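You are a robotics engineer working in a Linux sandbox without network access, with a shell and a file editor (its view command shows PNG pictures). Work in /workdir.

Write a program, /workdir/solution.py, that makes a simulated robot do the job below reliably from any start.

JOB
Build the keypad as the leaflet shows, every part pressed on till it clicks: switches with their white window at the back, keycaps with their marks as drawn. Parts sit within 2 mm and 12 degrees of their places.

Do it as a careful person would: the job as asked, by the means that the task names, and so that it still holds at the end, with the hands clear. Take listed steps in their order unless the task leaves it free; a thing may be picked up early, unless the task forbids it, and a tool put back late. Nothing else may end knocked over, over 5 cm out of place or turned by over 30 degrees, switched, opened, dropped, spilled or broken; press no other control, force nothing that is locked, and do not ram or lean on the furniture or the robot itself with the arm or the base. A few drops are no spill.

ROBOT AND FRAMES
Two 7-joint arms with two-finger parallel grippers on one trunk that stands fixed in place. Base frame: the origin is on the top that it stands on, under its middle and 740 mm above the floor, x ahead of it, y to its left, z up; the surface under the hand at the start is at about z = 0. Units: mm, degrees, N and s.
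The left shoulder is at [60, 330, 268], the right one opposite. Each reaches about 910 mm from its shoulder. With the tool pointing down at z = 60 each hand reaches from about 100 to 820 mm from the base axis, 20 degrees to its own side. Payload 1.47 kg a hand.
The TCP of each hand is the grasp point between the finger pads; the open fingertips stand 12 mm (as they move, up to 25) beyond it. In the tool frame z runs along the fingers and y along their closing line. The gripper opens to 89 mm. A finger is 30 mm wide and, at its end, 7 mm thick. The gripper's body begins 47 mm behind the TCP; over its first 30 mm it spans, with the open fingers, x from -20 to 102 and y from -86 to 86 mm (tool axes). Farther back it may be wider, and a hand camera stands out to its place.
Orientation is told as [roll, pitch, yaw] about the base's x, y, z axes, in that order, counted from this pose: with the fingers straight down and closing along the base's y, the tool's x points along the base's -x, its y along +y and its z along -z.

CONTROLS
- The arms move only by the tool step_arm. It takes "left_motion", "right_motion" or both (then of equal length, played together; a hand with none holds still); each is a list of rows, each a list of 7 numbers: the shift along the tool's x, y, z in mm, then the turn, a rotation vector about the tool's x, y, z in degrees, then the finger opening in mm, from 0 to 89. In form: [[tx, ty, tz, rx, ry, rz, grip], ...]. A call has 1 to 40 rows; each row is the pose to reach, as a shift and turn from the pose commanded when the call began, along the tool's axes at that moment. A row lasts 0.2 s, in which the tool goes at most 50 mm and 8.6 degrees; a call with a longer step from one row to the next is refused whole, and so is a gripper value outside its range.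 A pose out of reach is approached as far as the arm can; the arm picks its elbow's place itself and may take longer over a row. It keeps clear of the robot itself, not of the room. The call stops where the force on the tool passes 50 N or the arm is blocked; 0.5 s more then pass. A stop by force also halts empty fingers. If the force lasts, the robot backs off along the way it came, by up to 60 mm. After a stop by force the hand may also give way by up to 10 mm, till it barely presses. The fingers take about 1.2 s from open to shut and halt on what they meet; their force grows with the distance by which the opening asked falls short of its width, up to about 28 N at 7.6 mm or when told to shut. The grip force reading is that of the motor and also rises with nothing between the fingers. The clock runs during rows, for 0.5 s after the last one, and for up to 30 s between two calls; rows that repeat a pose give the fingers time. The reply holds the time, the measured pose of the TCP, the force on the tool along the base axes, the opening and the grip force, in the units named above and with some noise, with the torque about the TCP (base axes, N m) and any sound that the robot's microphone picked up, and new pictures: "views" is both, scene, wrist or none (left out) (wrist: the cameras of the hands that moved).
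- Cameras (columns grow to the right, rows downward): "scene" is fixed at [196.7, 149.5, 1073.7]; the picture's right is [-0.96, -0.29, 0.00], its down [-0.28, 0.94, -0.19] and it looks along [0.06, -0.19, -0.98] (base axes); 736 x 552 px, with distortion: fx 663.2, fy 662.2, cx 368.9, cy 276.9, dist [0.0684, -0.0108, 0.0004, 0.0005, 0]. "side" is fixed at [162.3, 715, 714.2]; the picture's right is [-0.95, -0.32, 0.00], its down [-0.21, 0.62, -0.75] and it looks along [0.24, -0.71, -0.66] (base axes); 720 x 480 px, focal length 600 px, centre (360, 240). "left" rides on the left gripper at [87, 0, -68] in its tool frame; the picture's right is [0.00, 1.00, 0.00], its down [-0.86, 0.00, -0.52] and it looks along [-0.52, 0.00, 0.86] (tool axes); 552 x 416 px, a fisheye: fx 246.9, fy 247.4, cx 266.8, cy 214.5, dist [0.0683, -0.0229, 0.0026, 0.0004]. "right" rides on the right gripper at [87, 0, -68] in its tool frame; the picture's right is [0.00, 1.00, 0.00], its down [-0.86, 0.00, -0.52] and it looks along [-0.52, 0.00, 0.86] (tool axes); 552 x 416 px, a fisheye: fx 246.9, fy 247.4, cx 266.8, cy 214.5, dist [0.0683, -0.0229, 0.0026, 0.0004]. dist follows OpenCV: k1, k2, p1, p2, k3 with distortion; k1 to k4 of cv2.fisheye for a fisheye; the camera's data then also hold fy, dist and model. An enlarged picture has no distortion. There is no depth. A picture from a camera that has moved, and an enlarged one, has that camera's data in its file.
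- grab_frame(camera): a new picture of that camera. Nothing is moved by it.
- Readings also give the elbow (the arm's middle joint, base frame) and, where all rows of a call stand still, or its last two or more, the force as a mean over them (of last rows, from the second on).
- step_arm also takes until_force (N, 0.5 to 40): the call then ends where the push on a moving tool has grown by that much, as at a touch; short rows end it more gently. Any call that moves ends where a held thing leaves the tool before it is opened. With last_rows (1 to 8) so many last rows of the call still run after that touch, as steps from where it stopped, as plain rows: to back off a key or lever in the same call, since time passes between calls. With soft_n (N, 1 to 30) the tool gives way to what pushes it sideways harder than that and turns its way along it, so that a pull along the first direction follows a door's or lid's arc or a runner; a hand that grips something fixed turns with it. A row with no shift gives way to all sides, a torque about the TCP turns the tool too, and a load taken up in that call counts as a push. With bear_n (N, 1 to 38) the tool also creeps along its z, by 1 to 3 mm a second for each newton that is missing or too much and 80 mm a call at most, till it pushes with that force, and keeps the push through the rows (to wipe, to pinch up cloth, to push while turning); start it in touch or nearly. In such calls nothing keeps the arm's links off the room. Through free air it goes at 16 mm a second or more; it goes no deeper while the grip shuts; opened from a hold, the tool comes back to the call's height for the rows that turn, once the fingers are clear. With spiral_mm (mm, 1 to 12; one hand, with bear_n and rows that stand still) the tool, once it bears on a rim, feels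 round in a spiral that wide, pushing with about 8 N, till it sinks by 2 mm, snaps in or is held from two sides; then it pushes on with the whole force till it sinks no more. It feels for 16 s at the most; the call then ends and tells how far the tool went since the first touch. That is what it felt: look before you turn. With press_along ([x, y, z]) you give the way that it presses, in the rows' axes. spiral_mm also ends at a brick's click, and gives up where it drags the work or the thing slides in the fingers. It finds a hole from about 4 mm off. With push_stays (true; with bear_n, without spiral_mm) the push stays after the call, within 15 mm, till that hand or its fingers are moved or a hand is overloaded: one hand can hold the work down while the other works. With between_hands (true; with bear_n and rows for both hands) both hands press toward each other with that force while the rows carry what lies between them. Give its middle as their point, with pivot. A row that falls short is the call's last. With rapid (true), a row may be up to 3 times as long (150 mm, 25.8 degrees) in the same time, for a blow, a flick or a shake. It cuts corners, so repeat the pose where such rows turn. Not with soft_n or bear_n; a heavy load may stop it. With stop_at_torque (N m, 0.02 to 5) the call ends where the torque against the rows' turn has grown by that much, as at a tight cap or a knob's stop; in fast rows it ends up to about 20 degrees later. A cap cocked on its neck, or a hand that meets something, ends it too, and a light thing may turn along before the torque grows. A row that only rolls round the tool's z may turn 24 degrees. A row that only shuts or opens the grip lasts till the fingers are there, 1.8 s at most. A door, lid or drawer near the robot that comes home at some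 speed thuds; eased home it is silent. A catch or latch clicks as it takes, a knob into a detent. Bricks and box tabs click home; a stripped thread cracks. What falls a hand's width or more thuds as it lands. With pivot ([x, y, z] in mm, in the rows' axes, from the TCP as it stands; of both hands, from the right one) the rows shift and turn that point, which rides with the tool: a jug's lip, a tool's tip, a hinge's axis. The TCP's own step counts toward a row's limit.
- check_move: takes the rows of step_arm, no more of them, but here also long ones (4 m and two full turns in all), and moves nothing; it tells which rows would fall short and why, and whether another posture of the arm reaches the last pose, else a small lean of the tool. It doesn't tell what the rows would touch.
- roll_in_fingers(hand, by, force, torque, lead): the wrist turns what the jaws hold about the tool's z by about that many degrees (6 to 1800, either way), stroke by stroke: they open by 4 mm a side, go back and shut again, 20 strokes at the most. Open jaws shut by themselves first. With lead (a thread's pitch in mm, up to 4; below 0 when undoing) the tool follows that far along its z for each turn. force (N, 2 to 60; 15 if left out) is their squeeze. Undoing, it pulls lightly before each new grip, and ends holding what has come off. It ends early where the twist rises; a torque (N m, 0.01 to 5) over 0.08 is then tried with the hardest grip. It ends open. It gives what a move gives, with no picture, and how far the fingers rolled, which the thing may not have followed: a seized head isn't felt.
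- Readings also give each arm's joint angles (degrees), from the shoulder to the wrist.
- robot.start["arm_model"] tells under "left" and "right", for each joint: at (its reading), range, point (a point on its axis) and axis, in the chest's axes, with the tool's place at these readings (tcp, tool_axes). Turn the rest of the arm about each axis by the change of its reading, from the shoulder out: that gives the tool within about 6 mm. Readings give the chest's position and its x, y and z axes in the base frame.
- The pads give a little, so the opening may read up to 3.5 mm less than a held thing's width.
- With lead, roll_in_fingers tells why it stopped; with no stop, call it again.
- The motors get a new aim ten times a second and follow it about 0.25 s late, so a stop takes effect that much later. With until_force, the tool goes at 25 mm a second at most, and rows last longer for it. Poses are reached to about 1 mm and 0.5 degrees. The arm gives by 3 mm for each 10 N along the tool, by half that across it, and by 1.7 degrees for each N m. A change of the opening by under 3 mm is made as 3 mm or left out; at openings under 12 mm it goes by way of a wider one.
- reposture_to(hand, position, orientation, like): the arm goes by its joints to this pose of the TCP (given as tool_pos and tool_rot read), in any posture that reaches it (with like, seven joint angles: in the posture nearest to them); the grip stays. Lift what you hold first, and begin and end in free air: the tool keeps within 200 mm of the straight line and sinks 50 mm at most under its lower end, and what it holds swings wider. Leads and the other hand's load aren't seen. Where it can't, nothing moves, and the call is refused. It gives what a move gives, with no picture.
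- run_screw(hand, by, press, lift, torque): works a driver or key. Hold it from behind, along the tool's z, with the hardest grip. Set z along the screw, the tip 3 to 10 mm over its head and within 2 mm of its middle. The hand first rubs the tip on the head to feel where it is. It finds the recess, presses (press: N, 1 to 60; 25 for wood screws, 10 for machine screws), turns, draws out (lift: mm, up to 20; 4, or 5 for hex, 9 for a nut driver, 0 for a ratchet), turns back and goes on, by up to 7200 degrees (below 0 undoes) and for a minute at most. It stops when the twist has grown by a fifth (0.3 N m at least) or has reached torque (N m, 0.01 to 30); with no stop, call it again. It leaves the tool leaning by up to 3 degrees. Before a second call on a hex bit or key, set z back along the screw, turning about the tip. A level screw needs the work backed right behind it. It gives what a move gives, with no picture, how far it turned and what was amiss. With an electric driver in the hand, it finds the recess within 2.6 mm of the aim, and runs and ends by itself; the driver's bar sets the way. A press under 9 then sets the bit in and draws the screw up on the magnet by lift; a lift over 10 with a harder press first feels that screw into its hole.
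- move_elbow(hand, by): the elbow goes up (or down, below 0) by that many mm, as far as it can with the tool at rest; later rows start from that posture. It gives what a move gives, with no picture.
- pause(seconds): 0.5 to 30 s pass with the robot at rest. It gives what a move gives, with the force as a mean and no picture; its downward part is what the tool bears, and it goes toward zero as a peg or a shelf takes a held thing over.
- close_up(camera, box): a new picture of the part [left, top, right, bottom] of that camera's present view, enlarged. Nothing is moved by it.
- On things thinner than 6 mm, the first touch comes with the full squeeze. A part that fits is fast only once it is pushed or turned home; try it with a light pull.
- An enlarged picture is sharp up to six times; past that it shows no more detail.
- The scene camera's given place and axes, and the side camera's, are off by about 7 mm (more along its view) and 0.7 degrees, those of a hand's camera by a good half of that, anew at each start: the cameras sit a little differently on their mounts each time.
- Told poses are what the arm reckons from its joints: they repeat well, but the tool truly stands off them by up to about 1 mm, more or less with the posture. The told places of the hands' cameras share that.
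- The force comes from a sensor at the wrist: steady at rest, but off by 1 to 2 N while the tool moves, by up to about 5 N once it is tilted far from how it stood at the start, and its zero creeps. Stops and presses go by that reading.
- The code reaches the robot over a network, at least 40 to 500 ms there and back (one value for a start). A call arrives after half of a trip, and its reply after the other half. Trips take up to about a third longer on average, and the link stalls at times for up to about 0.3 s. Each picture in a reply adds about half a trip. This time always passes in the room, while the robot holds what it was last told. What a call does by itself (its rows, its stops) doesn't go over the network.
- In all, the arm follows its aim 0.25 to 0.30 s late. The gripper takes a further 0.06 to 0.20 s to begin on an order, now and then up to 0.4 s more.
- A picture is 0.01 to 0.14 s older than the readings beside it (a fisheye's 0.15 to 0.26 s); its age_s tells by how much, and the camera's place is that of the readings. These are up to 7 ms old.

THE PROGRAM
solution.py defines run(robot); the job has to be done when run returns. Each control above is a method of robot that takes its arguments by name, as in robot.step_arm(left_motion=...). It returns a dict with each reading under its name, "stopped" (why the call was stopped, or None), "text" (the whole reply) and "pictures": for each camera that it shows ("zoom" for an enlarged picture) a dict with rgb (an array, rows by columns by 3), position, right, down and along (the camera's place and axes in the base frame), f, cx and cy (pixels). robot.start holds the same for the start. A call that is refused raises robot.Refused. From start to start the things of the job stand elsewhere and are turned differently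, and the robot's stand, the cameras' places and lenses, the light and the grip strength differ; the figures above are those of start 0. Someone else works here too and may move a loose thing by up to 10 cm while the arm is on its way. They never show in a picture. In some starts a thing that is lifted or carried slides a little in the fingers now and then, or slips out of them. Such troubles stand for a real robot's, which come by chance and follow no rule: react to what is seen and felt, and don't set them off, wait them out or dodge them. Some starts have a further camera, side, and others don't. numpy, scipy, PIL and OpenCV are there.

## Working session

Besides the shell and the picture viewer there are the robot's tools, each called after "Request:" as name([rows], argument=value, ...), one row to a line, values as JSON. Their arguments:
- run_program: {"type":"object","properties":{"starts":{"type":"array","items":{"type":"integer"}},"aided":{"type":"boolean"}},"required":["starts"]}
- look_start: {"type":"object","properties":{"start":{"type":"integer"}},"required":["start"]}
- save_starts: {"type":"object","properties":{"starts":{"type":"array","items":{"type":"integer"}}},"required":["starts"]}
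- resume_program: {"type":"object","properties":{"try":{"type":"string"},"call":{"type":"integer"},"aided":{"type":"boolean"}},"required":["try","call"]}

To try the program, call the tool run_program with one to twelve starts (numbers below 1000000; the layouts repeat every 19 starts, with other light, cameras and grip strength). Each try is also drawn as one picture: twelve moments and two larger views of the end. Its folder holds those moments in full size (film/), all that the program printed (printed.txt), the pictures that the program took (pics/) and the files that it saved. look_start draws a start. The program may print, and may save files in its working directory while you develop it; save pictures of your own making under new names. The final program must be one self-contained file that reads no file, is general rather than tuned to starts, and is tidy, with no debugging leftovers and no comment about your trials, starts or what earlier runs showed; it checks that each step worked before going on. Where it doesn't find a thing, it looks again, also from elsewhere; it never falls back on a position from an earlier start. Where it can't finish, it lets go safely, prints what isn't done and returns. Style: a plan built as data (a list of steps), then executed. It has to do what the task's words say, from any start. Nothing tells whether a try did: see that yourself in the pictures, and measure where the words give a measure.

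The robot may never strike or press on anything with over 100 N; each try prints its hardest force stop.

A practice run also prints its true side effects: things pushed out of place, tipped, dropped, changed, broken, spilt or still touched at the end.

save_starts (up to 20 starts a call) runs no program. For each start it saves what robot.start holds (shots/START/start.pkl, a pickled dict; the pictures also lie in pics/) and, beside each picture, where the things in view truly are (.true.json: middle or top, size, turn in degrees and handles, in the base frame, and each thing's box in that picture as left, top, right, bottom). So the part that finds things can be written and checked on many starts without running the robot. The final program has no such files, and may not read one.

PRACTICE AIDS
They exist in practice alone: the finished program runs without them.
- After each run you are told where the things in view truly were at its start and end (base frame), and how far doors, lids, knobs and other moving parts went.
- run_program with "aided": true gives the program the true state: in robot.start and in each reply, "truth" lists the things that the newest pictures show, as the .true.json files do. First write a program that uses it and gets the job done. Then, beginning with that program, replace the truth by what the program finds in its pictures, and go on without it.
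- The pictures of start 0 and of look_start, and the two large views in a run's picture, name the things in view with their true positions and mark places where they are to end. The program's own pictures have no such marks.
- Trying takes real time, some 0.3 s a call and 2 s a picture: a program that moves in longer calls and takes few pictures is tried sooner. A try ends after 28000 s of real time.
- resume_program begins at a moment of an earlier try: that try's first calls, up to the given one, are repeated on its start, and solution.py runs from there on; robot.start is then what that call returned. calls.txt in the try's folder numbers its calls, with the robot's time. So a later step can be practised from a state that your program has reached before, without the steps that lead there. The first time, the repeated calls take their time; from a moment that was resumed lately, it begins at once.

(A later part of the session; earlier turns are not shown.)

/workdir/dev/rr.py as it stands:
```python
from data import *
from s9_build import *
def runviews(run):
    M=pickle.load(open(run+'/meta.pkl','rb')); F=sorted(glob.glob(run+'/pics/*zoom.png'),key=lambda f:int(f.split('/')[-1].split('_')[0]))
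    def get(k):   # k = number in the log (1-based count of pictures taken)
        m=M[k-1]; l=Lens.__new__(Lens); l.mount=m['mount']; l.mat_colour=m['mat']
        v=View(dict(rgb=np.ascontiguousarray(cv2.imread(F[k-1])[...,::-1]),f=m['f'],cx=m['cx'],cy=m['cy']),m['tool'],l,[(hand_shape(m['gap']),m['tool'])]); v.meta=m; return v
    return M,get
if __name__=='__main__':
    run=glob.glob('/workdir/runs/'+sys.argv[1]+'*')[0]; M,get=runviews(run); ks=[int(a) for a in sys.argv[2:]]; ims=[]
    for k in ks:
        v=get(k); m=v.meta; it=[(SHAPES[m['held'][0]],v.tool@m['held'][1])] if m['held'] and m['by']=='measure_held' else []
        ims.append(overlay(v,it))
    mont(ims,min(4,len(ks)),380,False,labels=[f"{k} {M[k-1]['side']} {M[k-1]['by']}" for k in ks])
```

View /workdir/dev/v.png

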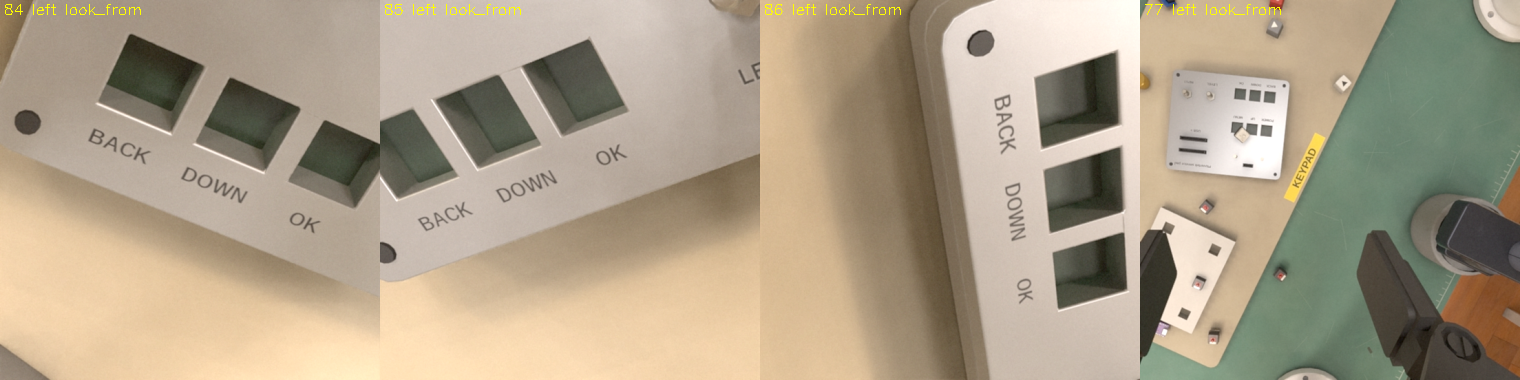

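```bash
cd /workdir; sed -n 118,185p src/s5_find.py
```

```text
# ----------------------------------------------------------------------------------------------
# Recognising a small part, however it lies
# ----------------------------------------------------------------------------------------------

CELL, SLACK, STAGE = 1.25, 8, 30  # mm to a pixel of the search; pixels searched and kept each way
FINE = (1.2, 0.9, 0.7, 0.5, 0.3, 0.2)  # reaches for fitting a part
KEY_COLOUR = {"switch": "black", "controller": "purple", "display": "blue", "knob": "gold",
              **{kind: kind.split()[0] for kind in SHAPES if kind.endswith("cap")}}


def sphere(count):
    """Directions spread evenly, the first straight up."""
    z, angle = np.linspace(1, -1, count), np.arange(count) * math.pi * (3 - math.sqrt(5))
    return np.c_[np.sqrt(1 - z ** 2) * np.cos(angle), np.sqrt(1 - z ** 2) * np.sin(angle), z]


SIDES = sphere(160)
ATTITUDES = (turns(Z, np.arange(0, 360, 15.0))[:, None]
             @ np.swapaxes(frames(sphere(240), X + 0.01 * Y), 1, 2)[:, [1, 2, 0]]).reshape(-1, 3, 3)


def spread_over(index, weights, count):
    """So many of the indices, each as often as its weight says."""
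    total = np.cumsum(weights)
    return index[np.searchsorted(total, (np.arange(count) + 0.5) / count * total[-1])]


@functools.lru_cache(maxsize=None)
def aspects(kind):
    """For each of SIDES: edge points and their directions, surface spots and their colours, and the area seen."""
    shape, rows = SHAPES[kind], []
    for side in SIDES:
        edges = shape.edges_seen_from(side * 1e4)
        edges = spread_over(edges, shape.length[edges], 48)
        spots, facing = shape.spots_seen_from(side * 1e4, 3)
        spots = spread_over(spots, facing, 40)
        rows.append((shape.points[edges] - shape.centre, shape.along[edges], shape.spots[0][spots] - shape.centre,
                     [HUES.index(colour) for colour in shape.spots[2][spots]], facing.sum()))
    return [np.array(column) for column in zip(*rows)]


class Stage:
    """What a view shows round a point, seen squarely: maps of 8 edge directions and of all colours."""

    def __init__(self, view, point):
        self.axes = frames(view.camera[:3, 3] - point, view.camera[:3, 0])
        grid = np.moveaxis(np.mgrid[-2 * STAGE:2 * STAGE + 1, -2 * STAGE:2 * STAGE + 1], 0, -1) * CELL / 2
        pixels = view.pixels(point + grid @ self.axes[:, 1:].T)
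        image = sample(view.smoothed(0.3 * np.linalg.norm(pixels[1, 0] - pixels[0, 0]) / CELL * 2)[0], pixels)
        field, twice = edge_field(image, view.floor, 0.035), np.arange(8) * math.pi / 4
        edges = np.maximum(field @ np.float32([np.cos(twice), np.sin(twice)]), 0) ** 2
        edges = cv2.GaussianBlur(cv2.dilate(edges, np.ones((3, 3))), (0, 0), 1.2)
        self.colours = likeness(image / view.light)
        self.near = np.linalg.norm(grid, axis=-1) < 18
        maps = np.dstack([edges, cv2.blur(self.colours, (3, 3))]) * view.inside(pixels)[..., None]
        self.maps = np.moveaxis(np.uint8(255 * maps[::2, ::2]), -1, 0)

    def area_of(self, colour):
        return (self.colours[self.near, HUES.index(colour)] > 0.6).sum() * (CELL / 2) ** 2

    def scores(self, kind, attitudes):
        """For each attitude, how well the part fits at each shift across the view."""
        edges, along, spots, colours, area = aspects(kind)
        own = np.swapaxes(attitudes, 1, 2) @ self.axes
        side, flat = (own[:, :, 0] @ SIDES.T).argmax(1), own[:, :, 1:]
        tangent = along[side] @ flat
        direction = np.rint(np.arctan2(tangent[..., 1], -tangent[..., 0]) * -8 / math.pi).astype(int) % 8
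        windows = np.lib.stride_tricks.sliding_window_view(self.maps, (2 * SLACK + 1,) * 2, (1, 2))
```

```bash
cd /workdir; W=200 dev/lg 031_start18 'inspect|Trouble|pick |comb|step|refit|handover|set down|held' 126 182 | head -40; W=200 dev/lg 031_start18 'inspect.*display' 0 126;  cd dev; python rr.py 031_start18 133 134 145 146 147 148 149 164
```

```text
126 refit 0.82 0.79 [-0.69 0.19 -0.95 0.47 0.44 0.37]
127 held 14.4 [-0.03 -0.03 -0.47] [-0.09 0.26 -0.19] 0.79 [0.79, 0.79, 0.68]
129 held 14.4 [0.24 -0.01 -0.25] [0.09 0.28 0.15] 0.82 [0.82, 0.82, 0.81]
132 ==== step display (-32.0, 44.0, 11.2)
132 pick left display [338.78 225.87 11.21] 30.1 7.6 39.9 [0. 13.5 -4.59] [0. 0. -1.]
134 refit 0.53 0.38 [-0.14 -0.45 0.78 -0.96 0.64 0.63]
134 Trouble: the display isn't as it was.
147 inspect 3 [333. 228. 13.] display 0.83 0.26 [338.93 227.2 12.22] 30.28 173.45
147 ==== step display (-32.0, 44.0, 11.2)
147 pick left display [338.84 226.45 10.92] 30.28 7.29 39.9 [0. 13.5 -4.59] [0. 0. -1.]
149 refit 0.48 0.38 [-0.05 -0.11 0.71 -1.66 -0. -0.18]
149 Trouble: the display isn't as it was.
162 inspect 3 [345. 226.5 13.] display 0.82 0.25 [338.97 227.13 11.87] 30.16 173.44
162 ==== step display (-32.0, 44.0, 11.2)
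162 pick left display [338.89 226.38 10.57] 30.16 7.0 39.9 [0. 13.5 -4.59] [0. 0. -1.]
164 refit 0.53 0.38 [-0.05 0.54 0.34 -1.34 0.45 -0.01]
164 Trouble: the display isn't as it was.
177 inspect 3 [346.5 226.5 13.] display 0.82 0.26 [339.13 227.25 12.13] 30.23 173.45
177 ==== step display (-32.0, 44.0, 11.2)
177 pick left display [339.05 226.5 10.84] 30.23 7.27 39.9 [0. 13.5 -4.59] [0. 0. -1.]
179 refit 0.89 0.9 [-0.39 -0.18 -0.44 -0.09 -0.43 0.21]
180 held 40.0 [-0.19 -0.03 0.05] [0.27 0.73 -0.31] 0.86 [0.86, 0.85, 0.86]
182 held 40.0 [0.04 -0.01 0.01] [0.07 0.24 -0.02] 0.8 [0.8, 0.79, 0.59]
 35 inspect 3 [331.5 228. 13.] display 0.88 0.28 [338.86 226.62 12.51] 30.1 173.43
```

View /workdir/dev/v.png

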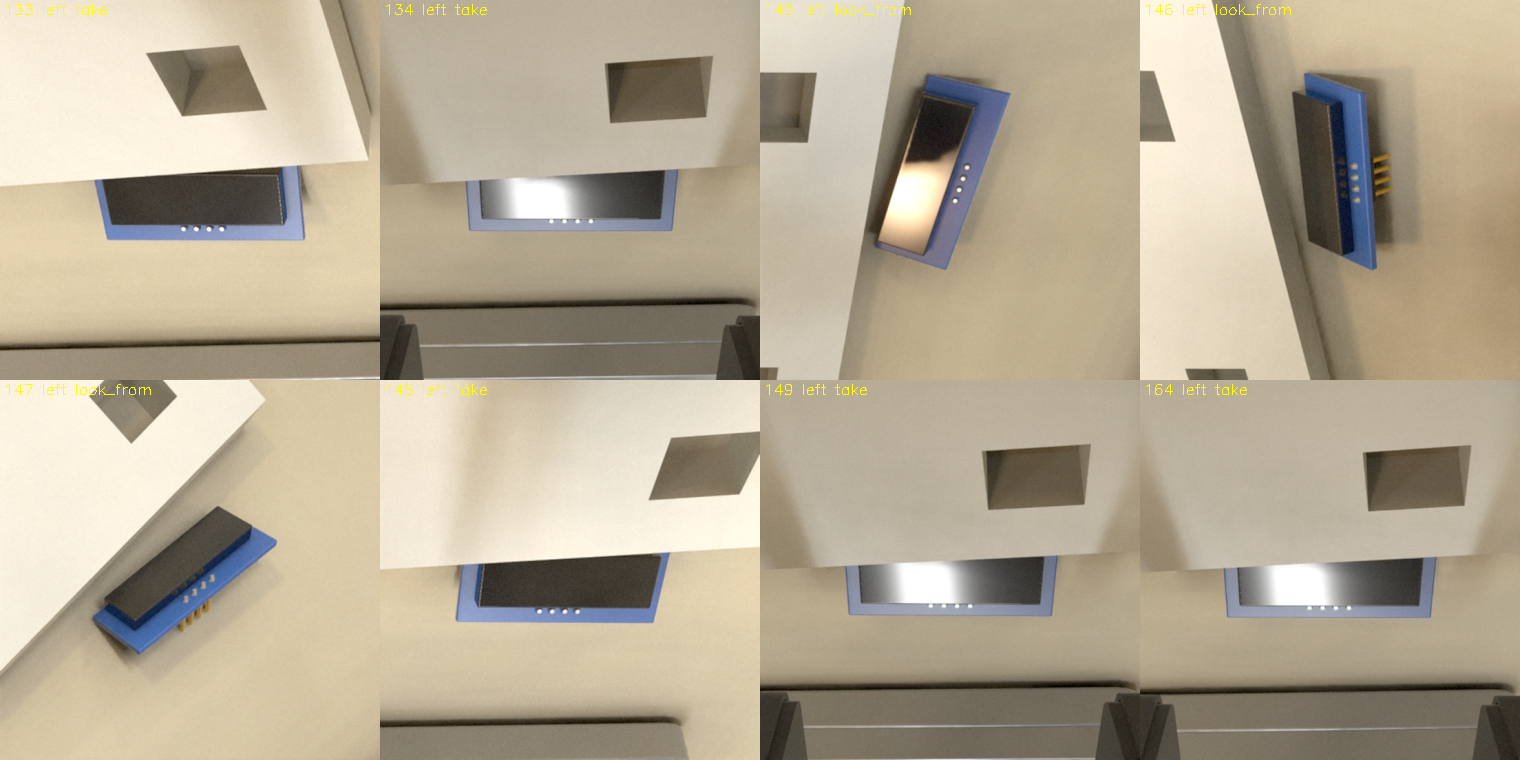

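```bash
cd /workdir; W=190 dev/lg 031_start6 '.' 146 192 | grep -v -E ' press |STATE|room' | head -50; W=190 dev/lg 031_start14 'controller|refit' 150 178;  cd dev; python rr.py 031_start6 151 152 153 154 155 156 158 174
```

```text
146 inspect 3 [369.43 85. 13.13] controller 0.84 0.18 [370.2 85.24 15.76] 0.33 90.02
146 pick right controller [370.21 85.74 14.] 0.33 4.76 17.8 [0. 0. -2.93] [0. 0. -1.]
148 refit 0.81 0.77 [-0.83 0.74 -1.01 0.56 0.17 0.18]
148 arrived [0.25 0.03 0.11 -0.08 -0.25 0.1] [-0.6 0.2 -0.1]
148 shut [0.25 0.03 0.11 -0.08 -0.25 0.1] 18.0 17.8 [-0.64 0.16 -0.13]
149 held 18.0 [-0.29 -0. 0.16] [-0.31 -0.16 0.05] 0.68 [0.68, 0.67, 0.67]
150 case 1 [-0.81 0.8 -0.02 -0.02 0.05 -0.05] 28.9 0.65
151 held 18.0 [-0.39 -0.02 0.39] [-0.15 0.11 0.12] 0.69 [0.69, 0.69, 0.69]
152 case 2 [-0.18 -0.09 -0.01 -0.04 -0.07 0.18] 28.89 0.63
152 peck [0. 0.] [0.14 -0.11] [-0.14 -0.13 -0.01 -0.04 0.66 -0.09] 4.0 [-2.47 0.23 -12.13] 0
153 held 18.0 [-0.17 0.04 0.14] [-0.11 -0.07 -0.08] 0.71 [0.71, 0.71, 0.66]
153 height 3.75 [-0.29 -0.14] 0
155 case 1 [0.07 0.15 -0.17 -0.02 0.04 -0.03] 28.72 0.66
155 seated [0.11 -0.15 3.54 0.17 0.14 -0.04] 0.75
155 pressed False 3.4 [-2.09 -3.64 32.67]
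157 case 1 [0.62 -0.44 -0.03 -0.1 -0.01 0.06] 28.68 0.65
157 seated [-0.09 -0.06 1.72 1.2 -4.17 -0.07] 0.66
157 pressed False 1.3 [-1.89 -3.49 32.4]
159 case 1 [0.32 0.13 -0. -0.04 0.01 -0.04] 28.68 0.65
159 seated [-0.11 -0.08 1.79 1.28 -4.15 0.23] 0.65
159 Trouble: the controller isn't home.
172 inspect 3 [277.5 33. 33.98] controller 0.86 0.24 [281.28 32.66 42.61] 10.11 49.19
172 ==== step controller (40.0, 30.0, 11.0)
172 pick right controller [281.8 33.27 40.98] 10.11 7.73 17.8 [6. 0. -4.43] [0. 0. -1.]
174 refit 0.8 0.78 [-0.91 -0.21 0.09 -0.85 -0.11 -0.07]
174 arrived [0.14 -0.04 0.17 0.16 -0.11 -0.19] [-0.1 0.5 0.1]
174 shut [0.14 -0.04 0.17 0.16 -0.11 -0.19] 19.6 17.8 [-0.49 0.51 0.37]
174 Trouble: the fingers didn't shut on the controller as they should.
187 inspect 3 [279. 25.5 33.94] controller 0.86 0.23 [281.49 32.56 42.87] 10.46 49.09
187 ==== step controller (40.0, 30.0, 11.0)
187 pick right controller [282.03 33.17 41.24] 10.46 8.14 17.8 [-0.76 0. -2.83] [-0.26 0. -0.97]
189 refit 0.78 0.78 [-1.46 0.2 -0.61 0.76 -0.3 -0.]
189 arrived [-0.16 0.3 0.23 -0.05 0.15 0.1] [-1. 0.4 -0.2]
189 shut [0.05 0.24 0.01 -0.05 0.15 0.1] 18.0 17.8 [-1.34 0.57 -0.1]
190 held 18.0 [-0.27 0.04 -0.09] [-0.12 -0.3 0.2] 0.64 [0.64, 0.63, 0.45]
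190 set down [370.69 85.92 12.99] -1.26 [-1.15 0.19 0.52]
153 refit 0.88 0.89 [0.27 -0.01 -0.2 -0.76 0.16 -0.08]
159 ==== step controller (40.0, 30.0, 11.0)
159 pick left controller [445.37 314.51 12.33] 24.13 5.94 17.8 [0. 0. -2.93] [0. 0. -1.]
161 refit 0.6 0.59 [-0.78 3.2 -1.81 -8.26 -15.31 -3.33]
161 Trouble: the controller isn't as it was.
174 inspect 3 [442.5 315. 5.] controller 0.84 0.19 [441.96 315.65 11.48] 31.56 42.2
174 ==== step controller (40.0, 30.0, 11.0)
174 pick left controller [442.95 315.31 9.99] 31.56 4.37 33.89 [0.01 -11.68 -4.47] [-0.01 0.2 -0.98]
176 refit 0.78 0.74 [0.16 -0.17 0.18 -8.97 0.52 -0.1]
176 Trouble: the controller slipped out of the left hand.
```

View /workdir/dev/v.png

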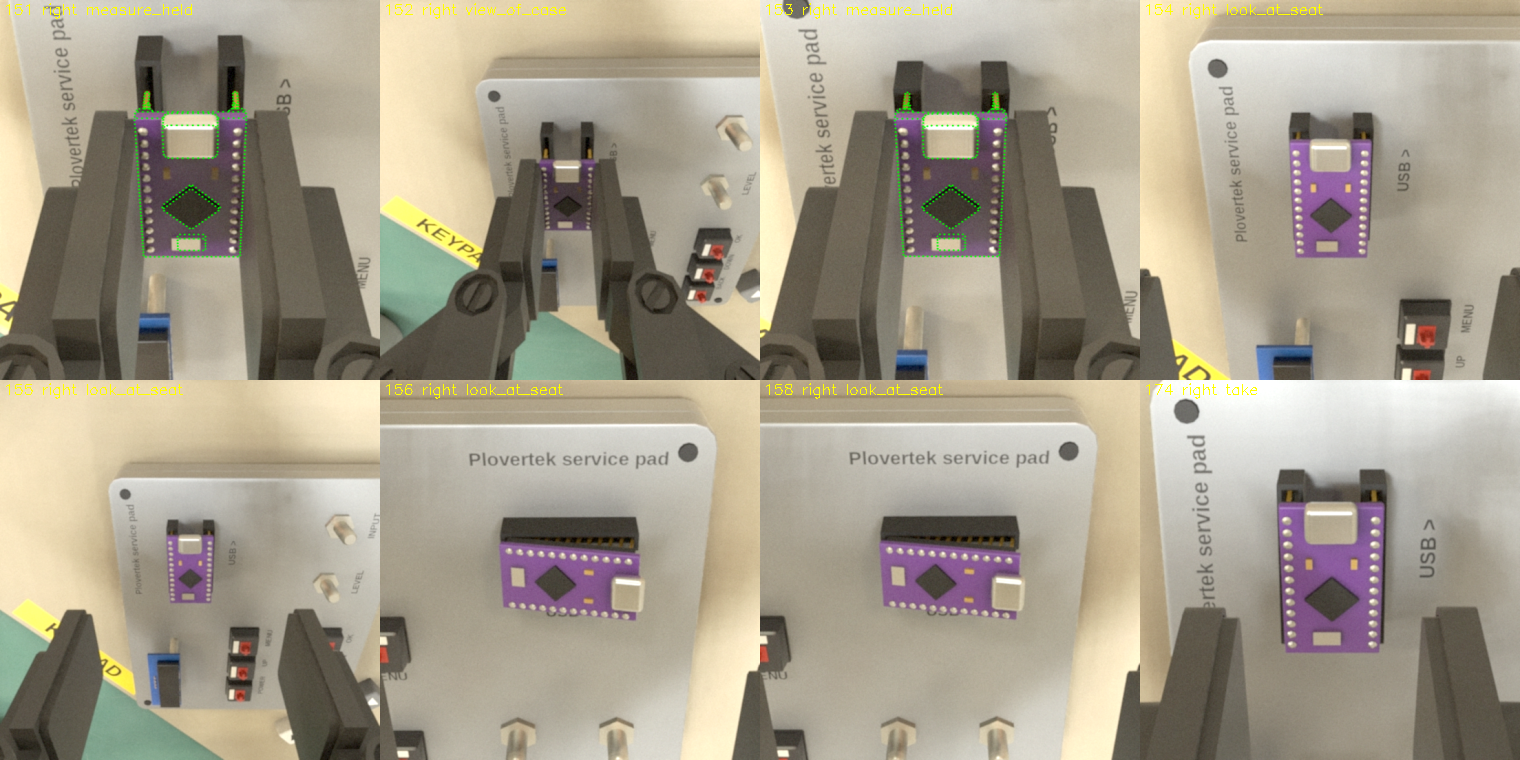

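```bash
cd /workdir; for d in runs/02[5-9]* runs/03*; do [ -f $d/log.txt ] && awk -v r=$(basename $d) '/==== step/{k=$4; if($5=="cap")k="cap"} / peck /||/ height /||/ seated /||/ pressed /{ if(k=="controller"||k=="display") print r,k,$0}' $d/log.txt; done | sed -e 's/  */ /g' -e 's/\[ /[/g' -e 's/ \]/]/g' | awk '{key=$1" "$2; if(key!=last){printf "\n%s:",key; last=key}; if($4=="peck") printf " P[%s %s] h%s f%s %s %s c%s;",$5,$6,$(NF-4),$(NF-3),$(NF-2),$(NF-1),$NF; else if($4=="height") printf " H%s c%s;",$5,$NF; else if($4=="seated") printf " S%s %s %s;",$5,$6,$7; else printf " push %s;",$5}' | cut -c1-260 | sort -k2,2 -s
```

```text
026_start16 controller: P[[0. 0.]] h4.45 f[-3. 1.25 -11.13] c0; P[[-0.27 0.48]] h3.2 f[-3.27 4.67 -11.42] c0; H1.4 c1; S[0.21 0.28 0.73;
026_start2 controller: P[[0. 0.]] h2.26 f[1.31 -2.83 -11.7] c0; H0.66 c1; S[-0.16 -0.06 1.49;
026_start26 controller: P[[0. 0.]] h2.84 f[1.47 0.06 -11.86] c0; H0.43 c1; S[-0.2 -0.06 1.02;
026_start31 controller: P[[0. 0.]] h2.47 f[0.82 -3.14 -12.29] c0; H0.27 c1; S[0.11 -0.03 1.36;
026_start5 controller: P[[0. 0.]] h3.39 f[-0.91 3.69 -9.99] c0; H0.49 c1; S[-0.11 -0.18 0.02;
027_start2 controller: P[[0. 0.]] h2.11 f[2.09 -2.38 -11.6] c0; H0.51 c1; S[-0.15 -0.1 1.66; push False; S[0.03 -0.16 -1.03;
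028_start2 controller: P[[0. 0.]] h4.41 f[1.19 -1.97 -13.09] c0; P[[-0.27 0.48]] h4.59 f[0.96 1.15 -10.83] c0; P[[0.28 -0.48]] h1.89 f[1.22 -1.58 -11.65] c0; H-1.27 c1; S[-0.23 -0.12 0.26;
031_start13 controller: P[[0. 0.]] h1.91 f[1.69 -0.57 -11.66] c0; H-0.11 c1; S[-0.18 -0.07 1.62; push False; S[0.35 -0.12 -0.16;
031_start14 controller: P[[0. 0.]] h3.84 f[1.97 -1.8 -11.49] c0; H2.59 c0; S[-0.17 -0.16 2.64; push True; S[0.31 0.04 -0.23;
031_start18 controller: P[[0. 0.]] h3.19 f[-0.94 -3.68 -10.79] c0; H0.32 c1; S[-0.23 -0.09 -0.11;
031_start6 controller: P[[0. 0.]] h4.0 f[-2.47 0.23 -12.13] c0; H3.75 c0; S[0.11 -0.15 3.54; push False; S[-0.09 -0.06 1.72; push False; S[-0.11 -0.08 1.79; P[[0. 0.]] h4.61 f[-1.95 0.55 -12.53] c0; P[[-0.27 0.48]] h2.36 f[-1.62 0.48 -11.97] c0; H-1.03 c1; S[0
031_start9 controller: P[[0. 0.]] h4.13 f[1.91 -1.1 -10.4] c0; P[[-0.27 0.48]] h2.95 f[1.82 -1.24 -9.56] c0; H0.2 c1; S[-0.17 -0.05 0.91;
026_start16 display: P[[0. 0.]] h-0.4 f[-2.11 0.04 -8.72] c1; H-0.4 c1; S[-0.39 -0.08 0.06;
026_start2 display: P[[0. 0.]] h-0.5 f[1.09 0.85 -9.95] c1; H-0.5 c1; S[0.26 0.19 -0.45;
026_start26 display: P[[0. 0.]] h0.12 f[-4.12 -1.39 -6.53] c1; H0.12 c1; S[-0.04 -0.11 -0.39;
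026_start31 display: P[[0. 0.]] h-0.42 f[-1.19 -1.05 -9.48] c1; H-0.42 c1; S[0.07 -0.07 -0.16;
026_start5 display: P[[0. 0.]] h3.62 f[-5.41 -0.77 -11.27] c0; H2.01 c0; S[0.03 0.27 3.55; P[[0. 0.]] h0.07 f[-2.66 -2.18 -8.3] c1; H0.07 c1; S[0.25 -0.12 -0.3;
031_start13 display: P[[0. 0.]] h-1.37 f[-1.79 0.3 -9.32] c1; H-1.37 c1; S[-0.2 -0.06 -0.19;
031_start14 display: P[[0. 0.]] h-0.32 f[1.81 -0.65 -8.75] c1; H-0.32 c1; S[-0.01 0.03 -0.19;
031_start18 display: P[[0. 0.]] h0.04 f[0.94 0.63 -7.21] c1; H0.04 c1; S[-0.02 0.07 -0.04;
031_start6 display: P[[0. 0.]] h1.86 f[-3.46 1.55 -4.66] c1; H1.86 c1; S[-0.32 -0.11 0.44;
031_start9 display: P[[0. 0.]] h-0.13 f[3.01 0.82 -8.06] c1; H-0.13 c1; S[0.19 -0.03 0.06;
```

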